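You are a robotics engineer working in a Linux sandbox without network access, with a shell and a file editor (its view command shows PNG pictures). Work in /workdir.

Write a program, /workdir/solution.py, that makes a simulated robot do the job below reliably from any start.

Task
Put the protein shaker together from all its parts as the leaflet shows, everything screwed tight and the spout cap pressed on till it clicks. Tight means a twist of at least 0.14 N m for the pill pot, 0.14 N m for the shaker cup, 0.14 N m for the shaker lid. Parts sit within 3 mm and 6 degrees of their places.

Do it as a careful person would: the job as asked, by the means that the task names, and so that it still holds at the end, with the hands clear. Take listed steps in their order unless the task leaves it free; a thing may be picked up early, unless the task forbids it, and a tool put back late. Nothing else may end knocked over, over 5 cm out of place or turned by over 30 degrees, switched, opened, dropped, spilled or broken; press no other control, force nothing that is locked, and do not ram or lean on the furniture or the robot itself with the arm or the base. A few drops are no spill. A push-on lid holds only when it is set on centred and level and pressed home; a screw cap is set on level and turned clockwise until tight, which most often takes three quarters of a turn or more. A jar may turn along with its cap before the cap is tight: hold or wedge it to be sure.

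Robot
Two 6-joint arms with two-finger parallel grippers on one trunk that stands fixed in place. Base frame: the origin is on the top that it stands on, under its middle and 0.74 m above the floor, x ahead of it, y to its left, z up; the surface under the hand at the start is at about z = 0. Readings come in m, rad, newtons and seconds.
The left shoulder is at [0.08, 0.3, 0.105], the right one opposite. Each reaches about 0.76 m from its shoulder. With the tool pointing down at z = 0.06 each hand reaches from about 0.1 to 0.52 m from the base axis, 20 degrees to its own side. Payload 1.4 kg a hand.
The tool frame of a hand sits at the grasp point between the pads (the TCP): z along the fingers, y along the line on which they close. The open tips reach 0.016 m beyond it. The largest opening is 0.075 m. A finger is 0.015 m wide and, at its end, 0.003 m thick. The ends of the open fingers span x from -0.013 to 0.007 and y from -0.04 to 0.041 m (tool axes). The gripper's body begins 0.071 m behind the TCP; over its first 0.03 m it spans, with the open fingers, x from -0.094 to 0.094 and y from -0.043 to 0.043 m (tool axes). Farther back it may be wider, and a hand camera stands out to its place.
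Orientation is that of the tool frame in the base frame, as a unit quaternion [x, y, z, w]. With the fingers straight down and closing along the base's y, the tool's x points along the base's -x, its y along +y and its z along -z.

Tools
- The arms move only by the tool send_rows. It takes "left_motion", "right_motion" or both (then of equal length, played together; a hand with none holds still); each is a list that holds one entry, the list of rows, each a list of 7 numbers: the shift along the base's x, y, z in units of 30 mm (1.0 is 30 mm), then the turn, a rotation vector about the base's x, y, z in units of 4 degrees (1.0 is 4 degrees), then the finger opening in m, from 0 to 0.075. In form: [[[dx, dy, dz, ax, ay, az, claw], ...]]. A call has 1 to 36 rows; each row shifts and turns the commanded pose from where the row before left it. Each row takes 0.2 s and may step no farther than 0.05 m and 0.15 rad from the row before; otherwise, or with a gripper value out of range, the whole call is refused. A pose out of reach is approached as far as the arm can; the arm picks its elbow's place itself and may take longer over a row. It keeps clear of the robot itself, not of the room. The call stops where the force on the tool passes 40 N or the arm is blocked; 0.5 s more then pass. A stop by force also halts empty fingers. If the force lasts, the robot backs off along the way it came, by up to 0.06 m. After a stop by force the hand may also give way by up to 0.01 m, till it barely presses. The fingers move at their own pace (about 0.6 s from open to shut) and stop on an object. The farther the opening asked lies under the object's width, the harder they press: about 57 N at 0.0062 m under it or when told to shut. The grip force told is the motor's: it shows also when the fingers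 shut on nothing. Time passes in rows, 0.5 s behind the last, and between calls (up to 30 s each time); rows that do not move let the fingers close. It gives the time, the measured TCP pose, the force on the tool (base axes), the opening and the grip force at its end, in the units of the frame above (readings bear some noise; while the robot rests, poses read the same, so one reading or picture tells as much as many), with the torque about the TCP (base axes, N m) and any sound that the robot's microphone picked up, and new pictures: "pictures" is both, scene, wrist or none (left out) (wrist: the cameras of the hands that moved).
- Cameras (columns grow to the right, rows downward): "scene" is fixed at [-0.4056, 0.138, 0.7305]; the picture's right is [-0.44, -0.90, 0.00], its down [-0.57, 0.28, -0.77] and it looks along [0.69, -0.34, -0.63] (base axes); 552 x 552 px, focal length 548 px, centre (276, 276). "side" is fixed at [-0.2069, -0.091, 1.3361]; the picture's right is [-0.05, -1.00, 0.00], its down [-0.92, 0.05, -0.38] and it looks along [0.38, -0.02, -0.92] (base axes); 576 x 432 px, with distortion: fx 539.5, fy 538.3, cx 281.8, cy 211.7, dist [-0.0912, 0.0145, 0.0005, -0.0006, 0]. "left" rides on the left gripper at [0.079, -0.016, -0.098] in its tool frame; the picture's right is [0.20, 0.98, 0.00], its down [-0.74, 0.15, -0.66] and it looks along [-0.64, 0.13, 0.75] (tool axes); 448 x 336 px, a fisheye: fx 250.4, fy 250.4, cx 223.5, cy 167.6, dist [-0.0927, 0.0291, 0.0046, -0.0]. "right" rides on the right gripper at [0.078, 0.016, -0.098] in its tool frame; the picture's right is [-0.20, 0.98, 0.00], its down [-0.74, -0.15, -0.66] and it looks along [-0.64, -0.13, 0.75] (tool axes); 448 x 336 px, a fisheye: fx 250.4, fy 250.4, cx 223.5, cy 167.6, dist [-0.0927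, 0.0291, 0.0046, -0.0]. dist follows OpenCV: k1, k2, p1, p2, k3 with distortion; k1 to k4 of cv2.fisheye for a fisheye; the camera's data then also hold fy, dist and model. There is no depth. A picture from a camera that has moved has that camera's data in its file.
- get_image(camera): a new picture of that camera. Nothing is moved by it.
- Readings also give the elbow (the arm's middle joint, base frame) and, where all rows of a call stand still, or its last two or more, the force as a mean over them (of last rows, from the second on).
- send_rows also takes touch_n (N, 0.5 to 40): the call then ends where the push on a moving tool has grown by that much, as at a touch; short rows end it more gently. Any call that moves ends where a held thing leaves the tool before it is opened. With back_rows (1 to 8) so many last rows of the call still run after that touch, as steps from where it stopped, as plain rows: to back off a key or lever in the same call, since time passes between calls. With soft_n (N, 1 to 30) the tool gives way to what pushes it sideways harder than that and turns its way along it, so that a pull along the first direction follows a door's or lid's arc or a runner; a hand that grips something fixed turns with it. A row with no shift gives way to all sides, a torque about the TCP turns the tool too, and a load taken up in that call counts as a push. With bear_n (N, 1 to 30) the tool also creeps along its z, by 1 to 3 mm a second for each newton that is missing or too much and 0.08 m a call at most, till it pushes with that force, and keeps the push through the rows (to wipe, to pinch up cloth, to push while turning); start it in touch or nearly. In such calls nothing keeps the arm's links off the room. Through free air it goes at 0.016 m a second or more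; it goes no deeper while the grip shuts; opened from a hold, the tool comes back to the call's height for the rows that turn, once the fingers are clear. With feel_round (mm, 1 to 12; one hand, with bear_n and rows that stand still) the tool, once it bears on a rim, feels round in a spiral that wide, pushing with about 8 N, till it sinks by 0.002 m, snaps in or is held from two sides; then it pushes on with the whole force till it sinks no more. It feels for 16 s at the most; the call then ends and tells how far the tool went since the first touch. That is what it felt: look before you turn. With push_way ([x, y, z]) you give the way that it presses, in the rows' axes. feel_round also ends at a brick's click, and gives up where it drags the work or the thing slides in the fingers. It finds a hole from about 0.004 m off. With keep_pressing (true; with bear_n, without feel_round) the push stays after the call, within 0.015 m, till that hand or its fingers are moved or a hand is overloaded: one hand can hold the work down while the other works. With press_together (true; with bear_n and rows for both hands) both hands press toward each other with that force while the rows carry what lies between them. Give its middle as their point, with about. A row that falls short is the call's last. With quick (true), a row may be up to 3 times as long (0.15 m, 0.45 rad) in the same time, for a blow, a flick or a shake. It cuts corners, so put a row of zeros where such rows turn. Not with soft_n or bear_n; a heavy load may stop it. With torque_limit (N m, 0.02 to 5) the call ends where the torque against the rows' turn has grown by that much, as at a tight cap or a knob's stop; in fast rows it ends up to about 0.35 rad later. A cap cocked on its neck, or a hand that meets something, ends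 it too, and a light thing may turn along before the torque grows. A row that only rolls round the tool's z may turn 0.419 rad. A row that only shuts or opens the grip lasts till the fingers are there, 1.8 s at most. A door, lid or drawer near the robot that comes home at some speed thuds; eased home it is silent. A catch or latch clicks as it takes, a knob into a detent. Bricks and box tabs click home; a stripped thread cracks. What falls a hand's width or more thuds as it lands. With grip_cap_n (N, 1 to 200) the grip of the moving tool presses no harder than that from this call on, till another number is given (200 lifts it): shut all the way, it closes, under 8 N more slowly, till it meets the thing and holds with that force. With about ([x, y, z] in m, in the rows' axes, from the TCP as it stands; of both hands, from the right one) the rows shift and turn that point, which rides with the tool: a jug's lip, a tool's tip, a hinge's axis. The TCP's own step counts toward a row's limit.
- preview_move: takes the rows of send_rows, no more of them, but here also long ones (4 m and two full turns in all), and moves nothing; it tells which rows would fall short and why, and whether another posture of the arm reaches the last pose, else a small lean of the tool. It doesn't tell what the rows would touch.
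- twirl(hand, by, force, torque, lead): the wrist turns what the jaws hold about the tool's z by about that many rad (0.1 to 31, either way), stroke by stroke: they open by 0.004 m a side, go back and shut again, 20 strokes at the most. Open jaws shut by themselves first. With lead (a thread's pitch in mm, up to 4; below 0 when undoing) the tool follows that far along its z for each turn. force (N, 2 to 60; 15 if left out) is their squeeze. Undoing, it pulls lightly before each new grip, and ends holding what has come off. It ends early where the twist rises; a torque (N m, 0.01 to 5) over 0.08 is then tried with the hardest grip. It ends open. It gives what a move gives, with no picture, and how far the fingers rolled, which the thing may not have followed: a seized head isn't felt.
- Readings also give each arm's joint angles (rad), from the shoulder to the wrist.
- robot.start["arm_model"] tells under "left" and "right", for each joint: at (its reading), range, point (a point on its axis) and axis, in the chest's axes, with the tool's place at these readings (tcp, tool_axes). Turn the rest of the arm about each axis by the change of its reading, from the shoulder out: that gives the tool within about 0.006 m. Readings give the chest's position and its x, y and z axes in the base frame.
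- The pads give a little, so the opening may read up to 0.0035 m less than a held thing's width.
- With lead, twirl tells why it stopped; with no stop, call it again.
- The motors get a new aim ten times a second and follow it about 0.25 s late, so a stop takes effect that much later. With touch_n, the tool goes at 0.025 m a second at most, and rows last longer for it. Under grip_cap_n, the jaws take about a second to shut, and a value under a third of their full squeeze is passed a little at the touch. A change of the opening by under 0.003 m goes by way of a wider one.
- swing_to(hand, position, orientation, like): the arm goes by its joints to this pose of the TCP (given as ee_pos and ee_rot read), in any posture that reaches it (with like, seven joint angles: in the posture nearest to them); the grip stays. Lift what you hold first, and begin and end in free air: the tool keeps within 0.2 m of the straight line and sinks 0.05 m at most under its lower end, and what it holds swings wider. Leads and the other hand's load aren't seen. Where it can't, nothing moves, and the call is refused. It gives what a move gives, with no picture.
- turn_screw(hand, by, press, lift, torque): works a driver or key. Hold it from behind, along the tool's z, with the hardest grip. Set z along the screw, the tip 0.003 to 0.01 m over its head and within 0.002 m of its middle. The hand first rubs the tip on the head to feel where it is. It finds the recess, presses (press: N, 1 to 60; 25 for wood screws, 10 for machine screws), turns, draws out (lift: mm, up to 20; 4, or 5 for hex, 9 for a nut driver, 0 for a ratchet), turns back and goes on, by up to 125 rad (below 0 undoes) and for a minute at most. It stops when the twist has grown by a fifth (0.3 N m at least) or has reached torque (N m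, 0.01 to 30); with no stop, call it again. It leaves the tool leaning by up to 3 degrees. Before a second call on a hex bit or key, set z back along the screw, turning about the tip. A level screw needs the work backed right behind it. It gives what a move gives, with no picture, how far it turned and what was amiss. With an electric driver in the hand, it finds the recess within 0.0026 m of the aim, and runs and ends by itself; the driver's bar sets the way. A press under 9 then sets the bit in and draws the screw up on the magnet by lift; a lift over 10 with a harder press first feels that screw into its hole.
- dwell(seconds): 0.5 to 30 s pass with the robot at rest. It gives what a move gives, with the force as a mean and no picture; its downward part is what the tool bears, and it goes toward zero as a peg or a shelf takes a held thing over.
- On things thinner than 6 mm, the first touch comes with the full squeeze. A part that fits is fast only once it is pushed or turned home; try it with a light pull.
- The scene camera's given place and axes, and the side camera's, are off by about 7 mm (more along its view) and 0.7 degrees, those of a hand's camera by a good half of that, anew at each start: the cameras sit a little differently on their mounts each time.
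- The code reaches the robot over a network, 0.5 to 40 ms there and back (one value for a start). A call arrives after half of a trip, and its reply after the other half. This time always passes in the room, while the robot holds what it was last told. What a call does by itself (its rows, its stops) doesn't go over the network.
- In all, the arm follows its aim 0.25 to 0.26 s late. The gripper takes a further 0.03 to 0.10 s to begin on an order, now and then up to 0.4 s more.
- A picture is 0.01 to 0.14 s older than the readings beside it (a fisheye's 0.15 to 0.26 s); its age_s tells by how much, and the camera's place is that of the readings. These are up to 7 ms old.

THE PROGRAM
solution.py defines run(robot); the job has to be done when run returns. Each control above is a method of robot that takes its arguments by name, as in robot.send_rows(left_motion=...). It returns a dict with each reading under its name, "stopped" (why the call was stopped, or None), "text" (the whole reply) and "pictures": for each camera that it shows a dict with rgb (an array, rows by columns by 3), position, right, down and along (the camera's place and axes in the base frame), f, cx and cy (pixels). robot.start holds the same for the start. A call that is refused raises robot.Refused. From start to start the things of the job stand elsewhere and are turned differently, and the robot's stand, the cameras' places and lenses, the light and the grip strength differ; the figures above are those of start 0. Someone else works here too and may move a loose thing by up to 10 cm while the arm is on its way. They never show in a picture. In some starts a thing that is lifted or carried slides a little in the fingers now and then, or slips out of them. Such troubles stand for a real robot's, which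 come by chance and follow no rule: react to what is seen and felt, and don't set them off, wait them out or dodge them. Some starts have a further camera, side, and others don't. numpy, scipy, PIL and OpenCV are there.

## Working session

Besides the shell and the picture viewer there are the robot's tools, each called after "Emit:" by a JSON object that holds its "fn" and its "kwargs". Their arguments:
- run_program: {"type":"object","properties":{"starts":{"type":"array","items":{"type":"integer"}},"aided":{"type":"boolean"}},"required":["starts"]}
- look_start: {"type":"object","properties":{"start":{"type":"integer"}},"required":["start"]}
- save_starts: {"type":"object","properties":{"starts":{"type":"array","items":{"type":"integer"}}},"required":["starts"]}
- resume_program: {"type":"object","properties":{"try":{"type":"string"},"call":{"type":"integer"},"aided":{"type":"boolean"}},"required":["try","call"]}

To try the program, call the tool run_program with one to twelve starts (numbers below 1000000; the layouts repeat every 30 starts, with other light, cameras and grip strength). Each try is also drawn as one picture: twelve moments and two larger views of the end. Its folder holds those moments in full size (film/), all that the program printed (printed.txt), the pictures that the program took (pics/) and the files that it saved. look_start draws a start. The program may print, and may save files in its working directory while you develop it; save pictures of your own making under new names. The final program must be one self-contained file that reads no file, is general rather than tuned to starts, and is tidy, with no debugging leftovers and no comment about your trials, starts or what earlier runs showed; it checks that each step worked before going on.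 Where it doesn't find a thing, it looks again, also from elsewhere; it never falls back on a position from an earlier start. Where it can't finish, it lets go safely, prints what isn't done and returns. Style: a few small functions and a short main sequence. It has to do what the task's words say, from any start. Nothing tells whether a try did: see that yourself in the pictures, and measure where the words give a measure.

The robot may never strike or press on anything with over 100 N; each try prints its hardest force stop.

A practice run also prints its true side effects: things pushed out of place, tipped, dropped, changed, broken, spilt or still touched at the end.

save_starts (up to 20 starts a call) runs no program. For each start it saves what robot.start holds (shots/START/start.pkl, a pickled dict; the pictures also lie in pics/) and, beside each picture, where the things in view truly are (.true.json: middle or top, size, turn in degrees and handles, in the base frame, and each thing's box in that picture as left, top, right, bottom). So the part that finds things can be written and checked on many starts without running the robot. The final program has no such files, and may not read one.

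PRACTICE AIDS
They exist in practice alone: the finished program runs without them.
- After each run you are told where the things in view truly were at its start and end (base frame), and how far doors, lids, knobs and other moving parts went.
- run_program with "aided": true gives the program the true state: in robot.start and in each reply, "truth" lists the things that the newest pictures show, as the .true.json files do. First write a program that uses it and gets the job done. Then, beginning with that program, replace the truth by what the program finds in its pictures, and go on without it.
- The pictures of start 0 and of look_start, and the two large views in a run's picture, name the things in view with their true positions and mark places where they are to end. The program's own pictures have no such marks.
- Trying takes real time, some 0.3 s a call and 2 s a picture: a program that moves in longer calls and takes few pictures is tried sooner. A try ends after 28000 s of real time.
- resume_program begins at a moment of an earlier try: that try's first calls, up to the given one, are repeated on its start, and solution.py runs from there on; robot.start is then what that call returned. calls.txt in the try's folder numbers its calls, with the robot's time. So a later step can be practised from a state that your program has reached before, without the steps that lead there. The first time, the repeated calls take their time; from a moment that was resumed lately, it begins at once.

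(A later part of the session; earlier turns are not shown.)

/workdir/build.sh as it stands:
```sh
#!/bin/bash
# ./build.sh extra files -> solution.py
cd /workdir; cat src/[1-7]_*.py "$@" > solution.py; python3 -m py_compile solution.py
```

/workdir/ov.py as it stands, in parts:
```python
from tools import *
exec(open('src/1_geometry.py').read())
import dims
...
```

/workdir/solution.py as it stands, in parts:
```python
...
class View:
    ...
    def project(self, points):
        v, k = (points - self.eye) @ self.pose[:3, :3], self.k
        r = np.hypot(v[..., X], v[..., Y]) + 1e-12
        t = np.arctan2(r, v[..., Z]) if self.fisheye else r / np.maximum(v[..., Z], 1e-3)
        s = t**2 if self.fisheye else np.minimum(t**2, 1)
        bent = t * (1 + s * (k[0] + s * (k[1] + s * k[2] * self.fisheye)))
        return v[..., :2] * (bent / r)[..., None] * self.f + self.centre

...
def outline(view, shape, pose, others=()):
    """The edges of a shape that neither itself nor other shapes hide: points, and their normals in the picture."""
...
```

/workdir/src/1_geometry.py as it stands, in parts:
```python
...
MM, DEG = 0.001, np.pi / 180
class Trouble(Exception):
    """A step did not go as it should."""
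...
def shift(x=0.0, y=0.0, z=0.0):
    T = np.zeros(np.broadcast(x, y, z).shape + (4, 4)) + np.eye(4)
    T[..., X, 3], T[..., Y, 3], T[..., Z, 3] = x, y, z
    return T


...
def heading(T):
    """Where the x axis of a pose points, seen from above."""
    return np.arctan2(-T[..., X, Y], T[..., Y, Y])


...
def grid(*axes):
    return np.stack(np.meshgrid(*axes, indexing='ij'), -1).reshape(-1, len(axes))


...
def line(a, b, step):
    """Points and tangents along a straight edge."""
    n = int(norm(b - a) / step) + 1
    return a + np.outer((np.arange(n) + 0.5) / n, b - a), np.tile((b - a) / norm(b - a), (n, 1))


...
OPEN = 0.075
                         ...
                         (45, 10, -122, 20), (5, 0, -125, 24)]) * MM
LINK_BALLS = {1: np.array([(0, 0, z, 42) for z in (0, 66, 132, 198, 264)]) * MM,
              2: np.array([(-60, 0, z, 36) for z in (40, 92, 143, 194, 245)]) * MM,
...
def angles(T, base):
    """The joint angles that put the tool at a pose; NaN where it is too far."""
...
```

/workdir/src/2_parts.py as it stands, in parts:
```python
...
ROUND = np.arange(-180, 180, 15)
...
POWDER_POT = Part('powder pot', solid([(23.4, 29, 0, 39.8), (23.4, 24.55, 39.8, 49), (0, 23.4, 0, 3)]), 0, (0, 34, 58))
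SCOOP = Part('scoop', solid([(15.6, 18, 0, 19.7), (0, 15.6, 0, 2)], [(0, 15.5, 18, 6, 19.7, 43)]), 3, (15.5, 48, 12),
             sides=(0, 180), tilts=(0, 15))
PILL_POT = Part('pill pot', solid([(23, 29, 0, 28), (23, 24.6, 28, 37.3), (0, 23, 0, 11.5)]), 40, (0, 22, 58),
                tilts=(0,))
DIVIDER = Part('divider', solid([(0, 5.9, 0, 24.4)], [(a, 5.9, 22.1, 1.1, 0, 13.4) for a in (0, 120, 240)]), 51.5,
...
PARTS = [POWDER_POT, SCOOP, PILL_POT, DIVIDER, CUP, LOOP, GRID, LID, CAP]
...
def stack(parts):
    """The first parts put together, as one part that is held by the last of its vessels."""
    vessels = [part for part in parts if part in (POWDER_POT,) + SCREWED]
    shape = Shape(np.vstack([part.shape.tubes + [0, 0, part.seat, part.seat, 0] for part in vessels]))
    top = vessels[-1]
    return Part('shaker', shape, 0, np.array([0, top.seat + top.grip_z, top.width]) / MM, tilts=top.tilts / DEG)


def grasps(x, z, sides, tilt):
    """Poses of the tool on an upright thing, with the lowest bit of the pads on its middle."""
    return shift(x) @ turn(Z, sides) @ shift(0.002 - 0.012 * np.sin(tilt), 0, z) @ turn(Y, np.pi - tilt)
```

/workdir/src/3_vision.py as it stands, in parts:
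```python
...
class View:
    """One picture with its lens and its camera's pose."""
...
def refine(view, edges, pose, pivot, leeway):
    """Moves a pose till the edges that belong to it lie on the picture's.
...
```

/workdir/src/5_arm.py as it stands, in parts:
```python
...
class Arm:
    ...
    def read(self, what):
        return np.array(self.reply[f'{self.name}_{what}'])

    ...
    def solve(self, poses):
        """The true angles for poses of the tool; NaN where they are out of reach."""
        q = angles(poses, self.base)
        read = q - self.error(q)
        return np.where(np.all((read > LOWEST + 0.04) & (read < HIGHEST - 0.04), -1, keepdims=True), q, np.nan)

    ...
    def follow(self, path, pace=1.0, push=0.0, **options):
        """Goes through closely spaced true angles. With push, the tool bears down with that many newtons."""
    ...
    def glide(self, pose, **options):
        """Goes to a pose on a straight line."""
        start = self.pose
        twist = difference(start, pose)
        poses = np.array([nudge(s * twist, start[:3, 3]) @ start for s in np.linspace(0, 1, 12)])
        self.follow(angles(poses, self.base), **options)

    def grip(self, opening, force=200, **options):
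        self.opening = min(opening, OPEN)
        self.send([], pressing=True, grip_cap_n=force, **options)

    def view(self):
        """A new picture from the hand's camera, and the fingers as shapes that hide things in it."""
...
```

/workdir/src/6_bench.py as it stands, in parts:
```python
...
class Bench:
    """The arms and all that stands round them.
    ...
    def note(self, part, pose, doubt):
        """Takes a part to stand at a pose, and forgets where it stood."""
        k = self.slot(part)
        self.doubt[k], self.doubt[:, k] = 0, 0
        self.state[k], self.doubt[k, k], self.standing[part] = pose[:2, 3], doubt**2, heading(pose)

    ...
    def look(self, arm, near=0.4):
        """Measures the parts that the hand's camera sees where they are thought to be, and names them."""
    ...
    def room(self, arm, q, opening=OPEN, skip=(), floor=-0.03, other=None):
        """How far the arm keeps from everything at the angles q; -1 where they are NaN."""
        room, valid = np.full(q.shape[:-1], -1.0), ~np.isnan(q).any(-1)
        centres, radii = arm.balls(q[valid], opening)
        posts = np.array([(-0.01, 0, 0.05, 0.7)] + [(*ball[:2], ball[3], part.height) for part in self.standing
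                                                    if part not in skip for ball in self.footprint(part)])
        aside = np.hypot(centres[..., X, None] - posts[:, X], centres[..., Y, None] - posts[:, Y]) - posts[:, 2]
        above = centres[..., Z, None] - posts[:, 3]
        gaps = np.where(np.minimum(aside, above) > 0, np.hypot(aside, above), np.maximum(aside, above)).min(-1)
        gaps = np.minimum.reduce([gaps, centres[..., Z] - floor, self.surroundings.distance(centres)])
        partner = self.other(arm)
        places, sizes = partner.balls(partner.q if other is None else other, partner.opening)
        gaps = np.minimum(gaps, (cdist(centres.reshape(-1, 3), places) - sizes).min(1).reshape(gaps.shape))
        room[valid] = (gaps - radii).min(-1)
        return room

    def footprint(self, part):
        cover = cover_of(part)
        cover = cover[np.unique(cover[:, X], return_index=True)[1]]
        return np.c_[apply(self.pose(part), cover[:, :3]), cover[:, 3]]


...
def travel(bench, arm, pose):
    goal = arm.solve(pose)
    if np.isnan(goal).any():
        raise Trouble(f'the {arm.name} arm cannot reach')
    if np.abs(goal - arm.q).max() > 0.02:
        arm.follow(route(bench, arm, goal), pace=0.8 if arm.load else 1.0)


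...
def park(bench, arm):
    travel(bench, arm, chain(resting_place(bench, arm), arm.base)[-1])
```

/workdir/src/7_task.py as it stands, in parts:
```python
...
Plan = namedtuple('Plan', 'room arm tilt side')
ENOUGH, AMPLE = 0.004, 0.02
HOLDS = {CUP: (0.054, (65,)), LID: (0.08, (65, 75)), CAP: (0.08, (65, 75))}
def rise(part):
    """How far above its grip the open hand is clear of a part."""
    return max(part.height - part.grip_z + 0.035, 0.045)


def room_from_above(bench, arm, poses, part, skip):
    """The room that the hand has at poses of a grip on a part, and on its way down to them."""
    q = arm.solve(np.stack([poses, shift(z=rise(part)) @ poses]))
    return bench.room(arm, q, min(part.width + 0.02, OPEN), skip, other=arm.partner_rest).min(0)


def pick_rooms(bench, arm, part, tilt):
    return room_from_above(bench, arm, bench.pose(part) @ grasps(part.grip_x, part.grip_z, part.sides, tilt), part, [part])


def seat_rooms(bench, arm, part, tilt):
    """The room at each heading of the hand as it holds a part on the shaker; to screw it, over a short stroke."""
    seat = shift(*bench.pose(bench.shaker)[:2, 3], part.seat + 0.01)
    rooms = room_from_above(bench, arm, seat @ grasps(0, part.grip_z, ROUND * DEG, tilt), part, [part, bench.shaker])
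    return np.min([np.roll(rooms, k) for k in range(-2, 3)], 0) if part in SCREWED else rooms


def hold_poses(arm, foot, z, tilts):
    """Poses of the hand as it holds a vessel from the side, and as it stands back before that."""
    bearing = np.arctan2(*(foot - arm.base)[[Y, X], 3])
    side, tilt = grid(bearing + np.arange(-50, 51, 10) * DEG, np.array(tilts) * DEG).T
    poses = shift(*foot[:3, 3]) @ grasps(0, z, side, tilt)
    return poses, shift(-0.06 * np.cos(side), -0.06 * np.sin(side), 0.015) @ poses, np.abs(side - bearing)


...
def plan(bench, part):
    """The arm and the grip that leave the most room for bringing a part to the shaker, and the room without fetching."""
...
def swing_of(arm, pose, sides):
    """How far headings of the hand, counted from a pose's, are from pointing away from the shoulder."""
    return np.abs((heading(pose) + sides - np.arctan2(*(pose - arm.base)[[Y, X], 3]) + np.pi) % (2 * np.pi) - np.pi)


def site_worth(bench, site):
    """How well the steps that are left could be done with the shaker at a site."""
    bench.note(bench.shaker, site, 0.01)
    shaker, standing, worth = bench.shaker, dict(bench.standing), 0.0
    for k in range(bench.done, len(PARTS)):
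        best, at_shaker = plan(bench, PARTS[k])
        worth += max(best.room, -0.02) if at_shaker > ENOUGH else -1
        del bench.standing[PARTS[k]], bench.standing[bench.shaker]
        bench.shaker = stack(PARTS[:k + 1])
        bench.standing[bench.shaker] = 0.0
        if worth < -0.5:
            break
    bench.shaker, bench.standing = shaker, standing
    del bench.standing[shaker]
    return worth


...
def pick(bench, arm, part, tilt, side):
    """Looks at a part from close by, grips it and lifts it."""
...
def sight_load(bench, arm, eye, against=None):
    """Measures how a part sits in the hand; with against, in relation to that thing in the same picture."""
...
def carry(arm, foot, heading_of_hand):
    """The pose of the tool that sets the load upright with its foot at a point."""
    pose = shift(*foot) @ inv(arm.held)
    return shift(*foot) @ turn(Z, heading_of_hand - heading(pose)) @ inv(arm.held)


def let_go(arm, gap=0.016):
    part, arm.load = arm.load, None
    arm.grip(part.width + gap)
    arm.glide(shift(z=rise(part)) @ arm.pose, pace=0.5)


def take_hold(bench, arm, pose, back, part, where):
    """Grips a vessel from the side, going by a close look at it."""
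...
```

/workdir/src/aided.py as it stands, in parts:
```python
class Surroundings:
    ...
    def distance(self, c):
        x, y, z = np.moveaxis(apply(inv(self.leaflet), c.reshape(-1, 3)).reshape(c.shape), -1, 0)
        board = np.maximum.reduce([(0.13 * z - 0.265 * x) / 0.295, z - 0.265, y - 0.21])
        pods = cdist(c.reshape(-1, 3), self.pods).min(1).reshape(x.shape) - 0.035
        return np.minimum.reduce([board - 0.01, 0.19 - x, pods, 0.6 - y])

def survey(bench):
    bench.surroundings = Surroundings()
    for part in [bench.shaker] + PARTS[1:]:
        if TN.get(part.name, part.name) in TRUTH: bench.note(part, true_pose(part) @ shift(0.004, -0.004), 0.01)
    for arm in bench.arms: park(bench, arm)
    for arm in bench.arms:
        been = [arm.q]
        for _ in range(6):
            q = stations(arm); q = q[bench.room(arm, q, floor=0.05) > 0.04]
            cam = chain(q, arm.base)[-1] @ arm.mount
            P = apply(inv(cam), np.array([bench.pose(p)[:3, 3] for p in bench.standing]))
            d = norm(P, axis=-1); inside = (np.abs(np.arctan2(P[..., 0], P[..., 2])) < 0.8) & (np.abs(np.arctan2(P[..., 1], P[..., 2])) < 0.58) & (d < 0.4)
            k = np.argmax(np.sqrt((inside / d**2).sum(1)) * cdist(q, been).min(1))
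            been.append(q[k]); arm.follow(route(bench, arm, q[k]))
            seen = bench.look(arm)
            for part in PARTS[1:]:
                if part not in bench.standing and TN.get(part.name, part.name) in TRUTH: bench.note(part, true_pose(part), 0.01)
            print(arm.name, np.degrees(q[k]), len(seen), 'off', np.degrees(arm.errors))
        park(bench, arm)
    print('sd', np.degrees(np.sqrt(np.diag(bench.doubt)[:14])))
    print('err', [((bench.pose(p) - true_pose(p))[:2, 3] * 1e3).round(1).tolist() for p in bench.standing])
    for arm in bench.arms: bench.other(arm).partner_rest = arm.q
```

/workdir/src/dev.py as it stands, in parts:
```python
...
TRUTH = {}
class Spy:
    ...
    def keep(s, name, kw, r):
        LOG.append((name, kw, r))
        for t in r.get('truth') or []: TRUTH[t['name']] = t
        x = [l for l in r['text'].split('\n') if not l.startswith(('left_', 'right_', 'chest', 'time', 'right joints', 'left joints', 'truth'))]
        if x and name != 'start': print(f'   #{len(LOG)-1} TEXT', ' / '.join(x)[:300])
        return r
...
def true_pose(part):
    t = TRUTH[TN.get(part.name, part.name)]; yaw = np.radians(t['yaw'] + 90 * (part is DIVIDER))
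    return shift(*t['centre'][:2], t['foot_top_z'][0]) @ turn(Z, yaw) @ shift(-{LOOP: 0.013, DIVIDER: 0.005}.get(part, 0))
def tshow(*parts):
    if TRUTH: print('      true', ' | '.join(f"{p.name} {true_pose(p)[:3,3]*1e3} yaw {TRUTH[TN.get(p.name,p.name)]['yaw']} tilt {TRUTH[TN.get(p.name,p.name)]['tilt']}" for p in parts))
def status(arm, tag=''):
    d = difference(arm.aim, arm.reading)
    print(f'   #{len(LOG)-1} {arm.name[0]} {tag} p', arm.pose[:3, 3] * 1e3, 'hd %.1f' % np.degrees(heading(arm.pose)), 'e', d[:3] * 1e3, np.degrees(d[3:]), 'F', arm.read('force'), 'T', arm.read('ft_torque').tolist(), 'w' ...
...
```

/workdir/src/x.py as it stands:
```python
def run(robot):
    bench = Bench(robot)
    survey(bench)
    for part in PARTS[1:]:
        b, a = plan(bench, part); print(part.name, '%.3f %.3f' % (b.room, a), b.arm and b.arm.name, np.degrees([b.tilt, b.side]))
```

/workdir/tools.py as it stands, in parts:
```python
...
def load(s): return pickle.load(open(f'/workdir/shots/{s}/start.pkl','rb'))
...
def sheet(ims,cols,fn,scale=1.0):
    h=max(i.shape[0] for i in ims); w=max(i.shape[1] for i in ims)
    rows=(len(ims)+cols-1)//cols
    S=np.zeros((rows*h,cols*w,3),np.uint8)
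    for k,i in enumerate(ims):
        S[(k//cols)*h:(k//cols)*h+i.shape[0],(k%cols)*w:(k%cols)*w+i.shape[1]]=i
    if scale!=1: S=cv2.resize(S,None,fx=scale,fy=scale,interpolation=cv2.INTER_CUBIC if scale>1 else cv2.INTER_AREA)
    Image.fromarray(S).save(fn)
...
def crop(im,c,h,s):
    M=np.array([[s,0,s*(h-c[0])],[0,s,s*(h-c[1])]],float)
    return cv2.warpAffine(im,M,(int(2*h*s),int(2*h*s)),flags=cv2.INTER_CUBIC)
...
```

```bash
cd /workdir && python3 - <<'EOF'
def sub(f,a,b):
    s=open(f).read(); assert a in s,(f,a); open(f,'w').write(s.replace(a,b))
sub('src/1_geometry.py',"for z in (0, 66, 132, 198, 264)]","for z in (80, 140, 200, 264)]")
sub('src/6_bench.py',"""        posts = np.array([(-0.01, 0, 0.05, 0.7)] + [(*ball[:2], ball[3], part.height) for part in self.standing
                                                    if part not in skip for ball in self.footprint(part)])
""","""        posts = np.array([(0.06, 0.3 * arm.side, 0.055, 0.15), (0.06, -0.3 * arm.side, 0.055, 0.15), (-0.01, 0, 0.05, 0.7)]
                         + [(x, y, r, part.height) for part in self.standing if part not in skip
                            for x, y, _, r in self.footprint(part)])
""")
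sub('src/6_bench.py',"""np.maximum(aside, above)).min(-1)
        gaps = np.minimum.reduce([gaps, centres""","""np.maximum(aside, above))
        gaps[:, 4:, 0] = np.minimum(gaps[:, 4:, 0], norm(centres[:, 4:, None] - centres[:, None, :2], axis=-1).min(-1) - 0.04)
        gaps[:, :6, 0] = 1
        gaps = np.minimum.reduce([gaps.min(-1), centres""")
sub('src/dev.py',"if x and name != 'start'","if any(x) and name != 'start'")
sub('src/aided.py',"floor=0.05) > 0.04","floor=0.04) > 0.03")
EOF
cat > ed.py <<'EOF'
def sub(f,a,b,n=1):
    f='/workdir/src/'+f if '/' not in f else f
    s=open(f).read(); assert s.count(a)>=1,(f,a); assert n==0 or s.count(a)==n,(f,a,s.count(a)); open(f,'w').write(s.replace(a,b))
EOF
./build.sh src/aided.py src/x.py src/dev.py; python3 fake.py 4 9
```

```text
start 4
left [-58.   25.3  66.9  78.1  17.6  60.5] 9 off [0. 0. 0. 0. 0. 0. 0.]
left [-62.   25.3  66.9  78.1 -17.6 -60.5] 9 off [0. 0. 0. 0. 0. 0. 0.]
left [-60.    1.7  97.1  61.2   0.   -0. ] 9 off [0. 0. 0. 0. 0. 0. 0.]
left [-44.8  -0.8 104.3  62.2  43.1  69.5] 9 off [0. 0. 0. 0. 0. 0. 0.]
left [-60.   21.   73.9  85.1  -0.   -0. ] 9 off [0. 0. 0. 0. 0. 0. 0.]
left [-51.7  -1.4 100.3  81.1  -0.  -51.7] 9 off [0. 0. 0. 0. 0. 0. 0.]
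right [ 85.1 -28.1 118.9  80.5  18.1  63.7] 9 off [0. 0. 0. 0. 0. 0. 0.]
right [ 26.4  16.3  80.3  83.5  -0.  -53.6] 9 off [0. 0. 0. 0. 0. 0. 0.]
right [22.  25.3 66.9 78.1 17.6 60.5] 9 off [0. 0. 0. 0. 0. 0. 0.]
right [ 14.9 -28.1 118.9  80.5 -18.1 -63.7] 9 off [0. 0. 0. 0. 0. 0. 0.]
right [40.   2.8 96.1 81.2  0.  -0. ] 9 off [0. 0. 0. 0. 0. 0. 0.]
right [  8.2 -18.5 114.3  84.2   0.   48.2] 9 off [0. 0. 0. 0. 0. 0. 0.]
sd [1.5 1.5 1.5 1.5 1.5 3.  0.5 1.5 1.5 1.5 1.5 1.5 3.  0.5]
err [[-4.8, 2.9], [5.6, -0.7], [-3.5, 4.5], [-1.5, 5.5], [-2.9, -4.8], [-4.5, 3.4], [-5.6, 1.0], [-5.3, -1.8], [0.6, 5.6]]
scoop 0.020 0.063 right [0. 0.]
pill pot 0.020 0.066 right [   0. -120.]
divider 0.020 0.082 right [  0. -75.]
cup 0.007 0.011 right [40. 30.]
carry loop 0.018 0.156 right [ 30. 195.]
mixing grid 0.019 0.156 right [  32. -180.]
lid 0.011 0.013 right [ 40. 120.]
spout cap 0.019 0.026 right [ 34. -75.]
calls 17 cpu 2
start 9
left [-71.8 -18.5 114.3  84.2   0.   48.2] 9 off [0. 0. 0. 0. 0. 0. 0.]
left [-28.2 -18.5 114.3  84.2  -0.  -48.2] 9 off [0. 0. 0. 0. 0. 0. 0.]
left [-60.  -15.6 112.2  63.4   0.   -0. ] 9 off [0. 0. 0. 0. 0. 0. 0.]
left [-40.  -20.2 124.4  30.8   0.    0. ] 9 off [0. 0. 0. 0. 0. 0. 0.]
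left [-68.2 -18.5 114.3  84.2  -0.  -48.2] 9 off [0. 0. 0. 0. 0. 0. 0.]
left [-40.9 -16.  116.9  70.2 -44.3 -77.3] 9 off [0. 0. 0. 0. 0. 0. 0.]
right [62.5  6.4 91.2 72.8 17.7 61. ] 9 off [0. 0. 0. 0. 0. 0. 0.]
right [ 38.   25.3  66.9  78.1 -17.6 -60.5] 9 off [0. 0. 0. 0. 0. 0. 0.]
right [40.  21.  73.9 85.1 -0.  -0. ] 9 off [0. 0. 0. 0. 0. 0. 0.]
right [ 60.  -20.2 124.4  30.8  -0.   -0. ] 9 off [0. 0. 0. 0. 0. 0. 0.]
right [  4.8  -0.8 104.3  62.2 -43.1 -69.5] 9 off [0. 0. 0. 0. 0. 0. 0.]
right [ 51.8 -18.5 114.3  84.2  -0.  -48.2] 9 off [0. 0. 0. 0. 0. 0. 0.]
sd [1.5 1.5 1.5 1.5 1.5 3.  0.5 1.5 1.5 1.5 1.5 1.5 3.  0.5]
err [[-4.8, -3.0], [2.7, -5.0], [-5.7, 0.1], [5.6, -0.5], [-3.1, -4.7], [-4.5, -3.4], [4.3, -3.7], [2.8, -4.9], [-5.0, 2.7]]
scoop -1.000 0.018 left [0. 0.]
pill pot 0.009 0.009 left [ 0. 75.]
divider 0.003 0.019 right [ 15. -15.]
cup -1.000 0.022 left [20. 45.]
carry loop 0.017 0.053 right [ 40. 150.]
mixing grid 0.019 0.043 left [ 32. -60.]
lid 0.018 0.022 left [ 40. -60.]
spout cap 0.019 0.026 left [ 34. 120.]
calls 17 cpu 2
```

```bash
cd /workdir && cat >> src/7_task.py <<'EOF'

def free_spots(bench, part):
    """Places on the bare table with room for a part and the fingers round it."""
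    spots = grid(np.arange(0.12, 0.5, 0.03), np.arange(-0.3, 0.31, 0.03), [0.0])
    clear = bench.surroundings.distance(spots + [0, 0, 0.02])
    for other in set(bench.standing) - {part}:
        posts = bench.footprint(other)
        clear = np.minimum(clear, (cdist(spots[:, :2], posts[:, :2]) - posts[:, 3]).min(1))
    return shift(*spots[clear > part.radius + 0.025].T)


def best_spot(bench, arm, part, tilt, worth):
    """Where, and with which heading of the hand, an arm had best set a part down; first the spot's worth."""
    spots, standing, state, doubt = free_spots(bench, part), dict(bench.standing), bench.state.copy(), bench.doubt.copy()
    rooms = room_from_above(bench, arm, spots[:, None] @ grasps(part.grip_x, part.grip_z, ROUND * DEG, tilt), part, [part])
    options = [(-np.inf, None, None)]
    for spot, room in zip(spots, rooms):
        if room.max() > ENOUGH:
            bench.note(part, spot, 0.01)
            k = np.argmax(np.minimum(room, AMPLE) - 0.003 * swing_of(arm, spot, ROUND * DEG))
            options.append((worth(bench) + min(room[k], AMPLE), spot, ROUND[k] * DEG))
    bench.standing, bench.state[:], bench.doubt = standing, state, doubt
    return max(options, key=lambda option: option[0])


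def set_down(bench, arm, spot, side):
    part = arm.load
    travel(bench, arm, carry(arm, spot[:3, 3] + [0, 0, 0.05], side))
    sight_load(bench, arm, arm)
    arm.glide(carry(arm, spot[:3, 3] + [0, 0, 0.008], side), pace=0.5, rest=0)
    arm.glide(carry(arm, spot[:3, 3], side), pace=0.15, push=2)
    bench.note(part, arm.pose @ arm.held, 0.003)
    let_go(arm)
    bench.look(arm, near=0.25)


def relocate(bench, part, worth):
    """Moves a part, with whichever arm can, to the spot that is worth the most."""
    options = []
    for arm in bench.arms:
        for tilt in np.array([0, 15, 30, 45]) * DEG:
            rooms = pick_rooms(bench, arm, part, tilt)
            if rooms.max() > 0:
                options.append((min(rooms.max(), AMPLE) - 0.01 * tilt, arm, tilt, part.sides[rooms.argmax()]))
    for _, arm, tilt, side in sorted(options, key=lambda option: -option[0]):
        value, spot, side_there = best_spot(bench, arm, part, tilt, worth)
        if value > 0:
            park(bench, bench.other(arm))
            pick(bench, arm, part, tilt, side)
            set_down(bench, arm, spot, side_there)
            return
    raise Trouble(f'no way to move the {part.name} within reach')


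# ---------------------------------------------------------------- the steps

PITCH, THREAD = 0.003, 0.0045


def stroke_of(bench, arm, foot, widest):
    """The headings between which the hand is free to turn its load about a foot point, the first the greater."""
    sides = np.arctan2(*(foot[:2] - arm.base[:2, 3])[::-1]) + np.arange(-120, 121, 5) * DEG
    q = arm.solve(np.array([carry(arm, foot, side) for side in sides]))
    rooms = bench.room(arm, q, min(arm.load.width + 0.016, OPEN), [bench.shaker])
    spans = [(min(b - a, widest / (5 * DEG)) + 400 * min(rooms[a:b + 1].min(), 0.015) - 0.01 * abs(a + b - 48), a, b)
             for a in range(49) for b in range(a + 3, 49) if rooms[a:b + 1].min() > -0.002 and (b - a) * 5 * DEG <= widest]
    if not spans:
        raise Trouble(f'no room to turn the {arm.load.name}')
    _, a, b = max(spans)
    return sides[b], sides[a]


def line_up(bench, arm, eye, side):
    """Brings the load over the shaker, till its foot is just above the rim and seen to be in line."""
    top = bench.pose(bench.shaker)[:3, 3] + [0, 0, bench.rim]
    for height in (0.016, 0.008, 0.004):
        arm.glide(carry(arm, top + [0, 0, height], side), pace=0.3)
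        sight_load(bench, arm, eye, bench.shaker)
        print('      off', ((arm.pose @ arm.held)[:3, 3] - top - [0, 0, height]) * 1e3, np.degrees((arm.pose @ arm.held)[:2, 2])); tshow(arm.load, bench.shaker); status(arm)


def turn_load(arm, foot, start, end, push, **options):
    """Turns the load about the upright through its foot, going down by the thread's pitch."""
    sides = np.linspace(start, end, int(abs(end - start) / 0.05) + 2)
    poses = [carry(arm, foot + [0, 0, PITCH * min(side - start, 0) / (2 * np.pi)], side) for side in sides]
    arm.follow(angles(np.array(poses), arm.base), push=push, **options)


def grip_anew(arm, foot, start, end):
    arm.grip(arm.load.width + 0.016)
    turn_load(arm, foot, start, end, 0)
    arm.grip(0)

EOF
python3 - <<'EOF'
from ed import *
sub('7_task.py','''def site_worth(bench, site):
    """How well the steps that are left could be done with the shaker at a site."""
    bench.note(bench.shaker, site, 0.01)
    shaker, standing, worth = bench.shaker, dict(bench.standing), 0.0''','''def site_worth(bench):
    """How well the steps that are left could be done with the shaker where it is."""
    shaker, standing, worth = bench.shaker, dict(bench.standing), 0.2''')
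sub('7_task.py',"    del bench.standing[shaker]\n    return worth","    return worth")
sub('7_task.py',"bench.rim]","bench.shaker.height]")
EOF
cat > src/x.py <<'EOF'
def built(bench):
    del bench.standing[bench.shaker]
    bench.done += 1
    bench.shaker = stack(PARTS[:bench.done]); bench.standing[bench.shaker] = 0.0
def fetch(bench, part):
    b, a = plan(bench, part); print(part.name, '%.3f %.3f' % (b.room, a), b.arm and b.arm.name, np.degrees([b.tilt, b.side]))
    park(bench, bench.other(b.arm))
    pick(bench, b.arm, part, b.tilt, b.side); arm = b.arm
    status(arm, 'picked'); print('      load', (arm.pose @ arm.held)[:3, 3] * 1e3, np.degrees((arm.pose @ arm.held)[:2, 2])); tshow(part)
    rooms = seat_rooms(bench, arm, part, b.tilt)
    side = ROUND[np.argmax(np.minimum(rooms, AMPLE) - 0.003 * swing_of(arm, bench.pose(bench.shaker), ROUND * DEG - heading(bench.pose(bench.shaker))))] * DEG
    return arm, side
def insert(bench, part, drop=0):
    arm, side = fetch(bench, part)
    foot = bench.pose(bench.shaker)[:3, 3]
    travel(bench, arm, carry(arm, foot + [0, 0, bench.shaker.height + 0.035], side))
    line_up(bench, arm, arm, side)
    arm.glide(carry(arm, foot + [0, 0, part.seat + drop], side), pace=0.2, pictures='wrist'); status(arm, 'down'); tshow(part, bench.shaker)
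    let_go(arm, 0.006); arm.view(); tshow(part, bench.shaker); built(bench)
def run(robot):
    bench = Bench(robot)
    survey(bench)
    insert(bench, SCOOP, 0.011)
    arm, side = fetch(bench, PILL_POT)
    foot = bench.pose(bench.shaker)[:3, 3] + [0, 0, PILL_POT.seat + THREAD]
    a, b = stroke_of(bench, arm, foot, 180 * DEG); print('stroke', np.degrees([a, b]))
    travel(bench, arm, carry(arm, foot + [0, 0, 0.04], a))
    line_up(bench, arm, arm, a)
    arm.glide(carry(arm, foot, a), pace=0.1, push=10, pictures='wrist'); status(arm, 'set'); tshow(PILL_POT, POWDER_POT)
    left = 470 * DEG
    while True:
        e = max(b, a - left); left -= a - e
        turn_load(arm, foot, a, e, 12, pictures='wrist'); status(arm, 'turned'); tshow(PILL_POT, POWDER_POT)
        foot = foot - [0, 0, PITCH * (a - e) / 2 / np.pi]
        if left < 0.01: break
        grip_anew(arm, foot, e, a); status(arm, 'regrip')
    built(bench); del bench.standing[bench.shaker]
    arm.load, arm.held = bench.shaker, arm.held @ shift(z=-PILL_POT.seat)
    arm.glide(shift(z=0.06) @ arm.pose, pace=0.4); sight_load(bench, arm, arm); tshow(PILL_POT, POWDER_POT, SCOOP)
    helper = bench.other(arm); opts = []
    for foot in grid(np.arange(0.18, 0.45, 0.03), np.arange(-0.15, 0.16, 0.03), [0.09, 0.11]):
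        load, arm.load = arm.load, None
        poses, backs, swing = hold_poses(helper, shift(*foot), 0.014, (80, 90))
        rooms = bench.room(helper, helper.solve(np.stack([poses, backs])), floor=0, other=helper.partner_rest).min(0)
        arm.load = load
        for k in np.flatnonzero(rooms > ENOUGH):
            side = heading(poses[k]) - arm.side * np.pi / 2
            r = bench.room(arm, arm.solve(np.array([carry(arm, foot, side + d) for d in (-0.45, 0, 0.45)]))).min()
            opts.append((min(r, rooms[k], 0.03) - 0.01 * swing[k], foot, poses[k], backs[k], side))
    v, foot, pose, back, side = max(opts, key=lambda o: o[0]); print('air', v, foot * 1e3, np.degrees([side, heading(pose)]), pose[2, 2])
    travel(bench, arm, carry(arm, foot, side + 0.4))
    take_hold(bench, helper, pose, back, bench.shaker, shift(*foot)); status(helper, 'hold'); tshow(PILL_POT, POWDER_POT, SCOOP)
    robot.get_image(camera='scene'); helper.view(); arm.view()
    a = side + 0.4
    for s in range(3):
        for k in range(9):
            turn_load(arm, foot, a - k * 5 * DEG, a - (k + 1) * 5 * DEG, 0.01, pictures='wrist'); status(arm, 'turn')
            print('        helper', np.array(arm.reply[helper.name + '_ft_torque']).tolist(), arm.reply[helper.name + '_force'], 'rel', TRUTH['pill pot']['yaw'] - TRUTH['powder pot']['yaw'], TRUTH['pill pot']['foot_top_z'][0] - TRUTH['powder pot']['foot_top_z'][0])
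            if abs(arm.read('ft_torque')[2]) > 0.6: return
        grip_anew(arm, foot, a - 45 * DEG, a)
EOF
./build.sh src/aided.py src/x.py src/dev.py
```

```text
(no output)
```

Emit:
{"fn": "run_program", "kwargs": {"starts": [4], "aided": true}}

```text
start 4: the program ran to its end; ended at 75 s after 35 calls; force stops 0; side effects: shake scoop is still touched; picture: runs/010_start4/film.png
truly, at the start (base frame, m): powder pot middle [0.359, -0.123, 0.025], turned -166.0 degrees; powder scoop middle [0.441, -0.208, 0.022], turned 38.0 degrees; pill divider middle [0.087, -0.089, 0.012], turned 60.0 degrees; carry loop middle [0.513, -0.154, 0.004], turned -172.0 degrees; mixing grid middle [0.276, -0.175, 0.01], turned -145.0 degrees; pill pot middle [0.292, -0.041, 0.019], turned 173.0 degrees; shaker cup middle [0.252, -0.427, 0.081], turned -76.0 degrees; shaker lid middle [0.405, -0.288, 0.016], turned -116.0 degrees; spout cap middle [0.185, -0.096, 0.01], turned 129.0 degrees; red day pod middle [0.544, -0.482, 0.014], turned -41.0 degrees; green day pod middle [0.602, -0.424, 0.014], turned -48.0 degrees; blue day pod middle [0.66, -0.366, 0.014], turned -39.0 degrees; leaflet middle [0.522, 0.083, 0.133], turned -45.0 degrees; yellow day pod middle [0.593, -0.531, 0.014], turned -43.0 degrees; purple day pod middle [0.651, -0.473, 0.014], turned -47.0 degrees; pink day pod middle [0.709, -0.415, 0.014], turned -42.0 degrees
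truly, at the end (base frame, m): powder pot middle [0.359, -0.123, 0.025], turned -166.0 degrees; powder scoop middle [0.443, -0.208, 0.067], turned 37.0 degrees; pill divider middle [0.087, -0.089, 0.012], turned 60.0 degrees; carry loop middle [0.513, -0.154, 0.004], turned -172.0 degrees; mixing grid middle [0.276, -0.175, 0.01], turned -145.0 degrees; pill pot middle [0.292, -0.041, 0.019], turned 173.0 degrees; shaker cup middle [0.252, -0.427, 0.081], turned -76.0 degrees; shaker lid middle [0.405, -0.288, 0.016], turned -116.0 degrees; spout cap middle [0.185, -0.096, 0.01], turned 129.0 degrees; blue day pod middle [0.66, -0.366, 0.014], turned -39.0 degrees; green day pod middle [0.602, -0.424, 0.014], turned -48.0 degrees; leaflet middle [0.522, 0.083, 0.133], turned -45.0 degrees; red day pod middle [0.544, -0.482, 0.014], turned -41.0 degrees; orange day pod middle [0.742, -0.332, 0.014], turned -50.0 degrees; pink day pod middle [0.709, -0.415, 0.014], turned -42.0 degrees; purple day pod middle [0.651, -0.473, 0.014], turned -47.0 degrees
left [-58.   25.3  66.9  78.1  17.6  60.5] 6 off [-0.1 -0.3  1.3  1.3 -0.7 -0.1  0. ]
left [-62.   25.3  66.9  78.1 -17.6 -60.5] 4 off [ 0.1  0.1  0.9  1.8 -0.5  1.1  0. ]
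left [-60.    1.7  97.1  61.2   0.   -0. ] 5 off [ 0.2  0.3  0.4  1.9 -0.3  1.3  0.1]
left [-44.8  -0.8 104.3  62.2  43.1  69.5] 5 off [0.5 0.7 0.  1.8 0.  1.3 0.3]
left [-132.8  -28.8  124.3   87.3  -44.9  -94. ] 0 off [0.5 0.7 0.  1.8 0.  1.3 0.3]
left [-60.   21.   73.9  85.1  -0.   -0. ] 4 off [ 0.6  0.6 -0.1  1.8 -0.   1.   0.8]
right [33.6 16.3 80.3 83.5  0.  53.6] 6 off [ 0.6 -0.2 -0.1  0.1  1.  -2.9  0. ]
right [ 26.4  16.3  80.3  83.5  -0.  -53.6] 8 off [ 0.4 -0.6  0.2  0.3  0.6 -3.2  0. ]
right [ 14.9 -28.1 118.9  80.5 -18.1 -63.7] 7 off [ 0.7 -0.  -0.6  0.4  0.7 -3.1  0.3]
right [ 85.1 -28.1 118.9  80.5  18.1  63.7] 5 off [ 0.6 -0.1 -0.2  0.1  0.4 -3.3  0.6]
right [ 40.  -15.6 112.2  63.4   0.   -0. ] 6 off [ 0.4 -0.2 -0.2  0.   0.4 -3.4  0.8]
right [ 71.8 -18.5 114.3  84.2  -0.  -48.2] 5 off [ 0.5 -0.2 -0.2  0.1  0.5 -3.4  0.7]
sd [0.1 0.3 0.4 0.3 0.2 0.2 0.3 0.2 0.2 0.2 0.1 0.1 0.1 0.2]
err [[1.7, -0.5], [2.0, -0.8], [0.5, 1.2], [-1.3, 0.6], [-0.9, -1.3], [2.6, -0.1], [0.4, 0.2], [0.1, -1.5], [-0.3, 0.3]]
scoop 0.020 0.065 right [0. 0.]
   #35 r picked p [ 455.3 -197.4   93.4] hd 37.7 e [-0.3  0.1  0.4] [ 0.1 -0.  -0.1] F [-4.3 -2.1 -2.3] T [-0.01, -0.05, 0.0] w 0.0107 56.7
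      load [ 442.1 -207.8   49. ] [-0.7 -0.1]
      true scoop [ 443. -208.   45.] yaw 37.0 tilt 0
Traceback (most recent call last):
  File "solution.py", line 983, in run
    try: _run(Spy(robot))
         ~~~~^^^^^^^^^^^^
  File "solution.py", line 915, in run
    insert(bench, SCOOP, 0.011)
    ~~~~~~^^^^^^^^^^^^^^^^^^^^^
  File "solution.py", line 908, in insert
    travel(bench, arm, carry(arm, foot + [0, 0, bench.shaker.height + 0.035], side))
    ~~~~~~^^^^^^^^^^^^^^^^^^^^^^^^^^^^^^^^^^^^^^^^^^^^^^^^^^^^^^^^^^^^^^^^^^^^^^^^^^
  File "solution.py", line 600, in travel
    raise Trouble(f'the {arm.name} arm cannot reach')
<run_path>.Trouble: the right arm cannot reach

calls 36 cpu 5
```

```bash
cd /workdir && cat > replay.py <<'EOF'
# python3 replay.py RUN [first_call last_call]: re-runs solution.py on the recorded replies, draws the fits
import sys; from tools import *
RUN=sys.argv[1]; REC=log(RUN); LO_,HI_=(int(sys.argv[2]),int(sys.argv[3])) if len(sys.argv)>3 else (0,-1)
class Done(BaseException): pass
class Fake:
    Refused=ValueError
    def __init__(s): s.start=REC[0][2]; s.k=0
    def __getattr__(s,name):
        def f(**kw):
            s.k+=1
            if s.k>=len(REC) or (HI_>0 and s.k>HI_): raise Done
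            if REC[s.k][0]!=name or set(kw)!=set(REC[s.k][1]): print('DIVERGED at',s.k,name,set(kw),set(REC[s.k][1])); raise Done
            return REC[s.k][2]
        return f
REPLAY=True
src=sys.argv[4] if len(sys.argv)>4 else 'solution.py'
exec(compile(open(src).read(),src,'exec'))
IMS=[]; _fit=fit; F=Fake()
def fit(view,shape,pose,spread,others=(),**kw):
    s=_fit(view,shape,pose,spread,others,**kw)
    if LO_<=F.k<=HI_ and s.doubt is not None:
        P0,_=outline(view,shape,pose,others); P,_=outline(view,shape,s.pose,others)
        if len(P):
            uv=view.project(P); c=(uv.min(0)+uv.max(0))/2; h=max(np.ptp(uv,axis=0).max()/2+10,25); z=160/h
            im=gam(crop(np.clip(view.image,0,255).astype(np.uint8),c,h,z)).copy()[:319,:319]
            for u in (uv-c+h)*z: cv2.circle(im,(int(round(u[0])),int(round(u[1]))),1,(255,255,0),-1)
            cv2.putText(im,f'#{F.k} s{s.score:.2f} {(s.pose-pose)[:3,3]*1e3}',(2,14),0,0.45,(255,255,255),1); IMS.append(im)
    return s
try: run(F)
except Done: pass
if IMS: sheet(IMS[:24],6 if len(IMS)>4 else 4,'v/a.png')
EOF
python3 replay.py 010_start4 28 35 | tail -3; cat runs/010_start4/calls.txt | tail -12 | cut -c1-200
```

```text
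Trouble: the right arm cannot reach

calls 36 cpu 5
24 55.7 s send_rows
25 56.4 s send_rows
26 59.7 s send_rows
27 60.5 s send_rows
28 65.8 s send_rows
29 68.8 s send_rows
30 69.5 s send_rows
31 70.4 s send_rows
32 71.7 s send_rows
33 72.6 s send_rows
34 74.0 s send_rows
35 74.7 s send_rows
```

View /workdir/v/a.png

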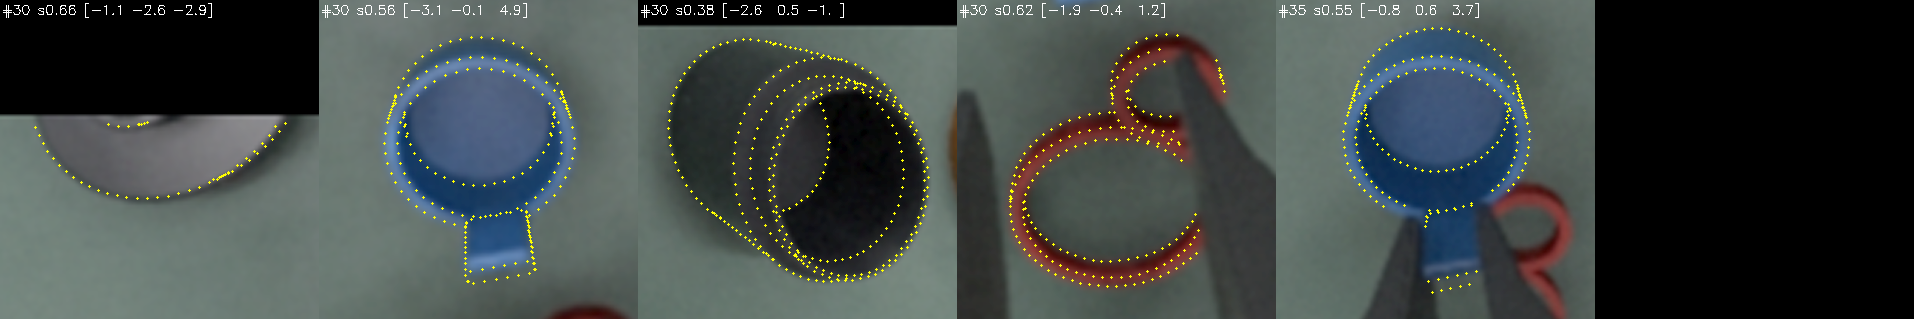

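```bash
cd /workdir && cat > t.py <<'EOF'
import sys; sys.argv=['','010_start4','0','30']
exec(open('replay.py').read().split("try: run(F)")[0])
B=[]; _B=Bench.__init__
def init(s,r): _B(s,r); B.append(s)
Bench.__init__=init
import io,contextlib
with contextlib.redirect_stdout(io.StringIO()):
    try: run(F)
    except Done: pass
b=B[0]; arm=b.arms[1]; v=View(REC[30][2]['pictures']['right'],arm.pose@arm.mount)
ims=[]
for dz in (-3,0,2,5):
    p=true_pose(SCOOP); ray=p[:3,3]+[0,0,0.02]-v.eye; p=shift(*(ray/ray[2]*dz*MM))@p
    pose,sc,_=refine(v,lambda T:outline(v,SCOOP.shape,T),p,np.array([0,0,0.02]),[0.005]*3+[0.05,0.05,0.3])
    print(dz,sc,(pose-true_pose(SCOOP))[:3,3]*1e3,np.degrees(pose[:2,2]),np.degrees(heading(pose)))
    uv=v.project(outline(v,SCOOP.shape,pose)[0]); c=uv.mean(0); h=40; z=5
    im=gam(crop(REC[30][2]['pictures']['right']['rgb'],c,h,z)).copy()
    for u in (uv-c+h)*z: cv2.circle(im,(int(round(u[0])),int(round(u[1]))),1,(255,255,0),-1)
    ims.append(im)
sheet(ims,4,'v/a.png')
rooms=seat_rooms(b,arm,SCOOP,0); print((rooms*1e3).round())
print(np.degrees(angles(shift(0.359,-0.123,0.084)@grasps(0.0155,0.048,np.radians([15,30,45]),0),arm.base)))
EOF
python3 t.py
```

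```text
-3 0.5584982956744275 [-0.8 -0.7  3.5] [-0.5  1. ] 37.51363544164834
0 0.5593973122623187 [-0.8 -0.7  3.7] [-0.5  0.9] 37.56533468797145
2 0.5615115757211826 [-0.8 -0.7  3.7] [-0.5  0.9] 37.58003544573465
5 0.5603950650089762 [-0.8 -0.7  3.8] [-0.5  0.9] 37.58258618739426
[-1000. -1000. -1000. -1000. -1000. -1000. -1000.    60.    60.    60.    62.    65.    61.    58.    56.    55.    54.    55.    54.    55.    59.    59.    56. -1000.]
[[ 27.8  31.2  63.1  85.7   0.   12.8]
 [ 29.4  31.6  62.5  85.9  -0.   -0.6]
 [ 31.1  31.1  63.2  85.7  -0.  -13.9]]
```

View /workdir/v/a.png

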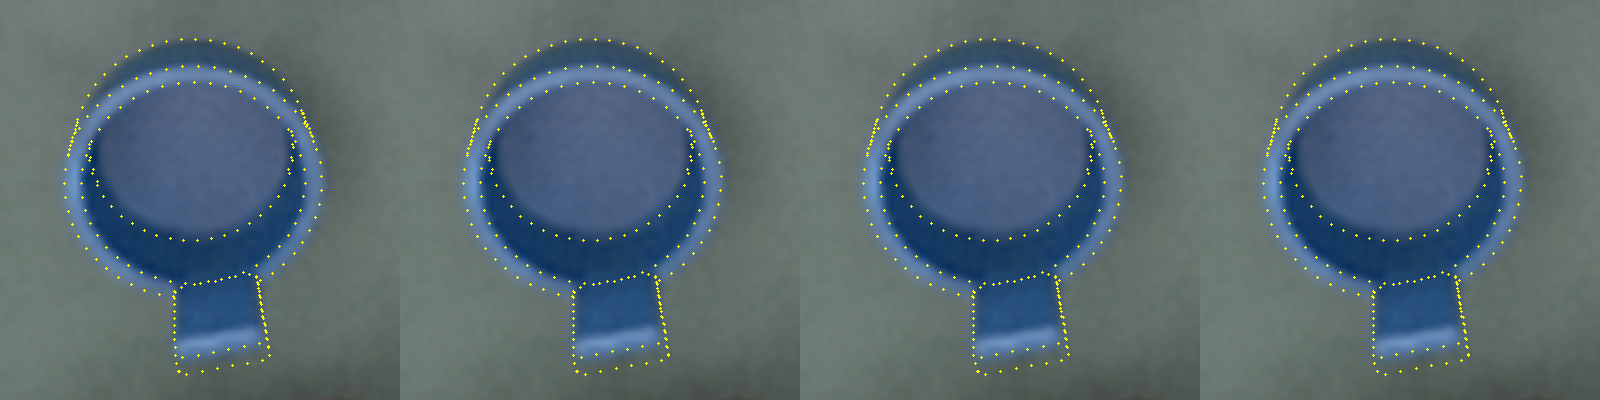

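```bash
cd /workdir && python3 - <<'EOF'
from ed import *
sub('7_task.py','''def room_from_above(bench, arm, poses, part, skip):
    """The room that the hand has at poses of a grip on a part, and on its way down to them."""
    q = arm.solve(np.stack([poses, shift(z=rise(part)) @ poses]))''','''def room_from_above(bench, arm, poses, part, skip, height=0.0):
    """The room that the hand has at poses of a grip on a part, and on its way down to them."""
    q = arm.solve(np.stack([poses, shift(z=max(rise(part), height) + 0.005) @ poses]))''')
sub('7_task.py','''part.seat + 0.01)
    rooms = room_from_above(bench, arm, seat @ grasps(0, part.grip_z, ROUND * DEG, tilt), part, [part, bench.shaker])''','''part.seat)
    rooms = room_from_above(bench, arm, seat @ grasps(0, part.grip_z, ROUND * DEG, tilt), part, [part, bench.shaker],
                            bench.shaker.height + HOVER - part.seat)''')
sub('7_task.py',"ENOUGH, AMPLE = 0.004, 0.02","ENOUGH, AMPLE, HOVER = 0.004, 0.02, 0.025")
sub('x.py',"bench.shaker.height + 0.035","bench.shaker.height + HOVER")
sub('x.py',"foot + [0, 0, 0.04]","foot + [0, 0, 0.03]")
sub('2_parts.py',"tilts=(0,))","tilts=(0, 15))")
EOF
./build.sh src/aided.py src/x.py src/dev.py
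```

```text
(no output)
```

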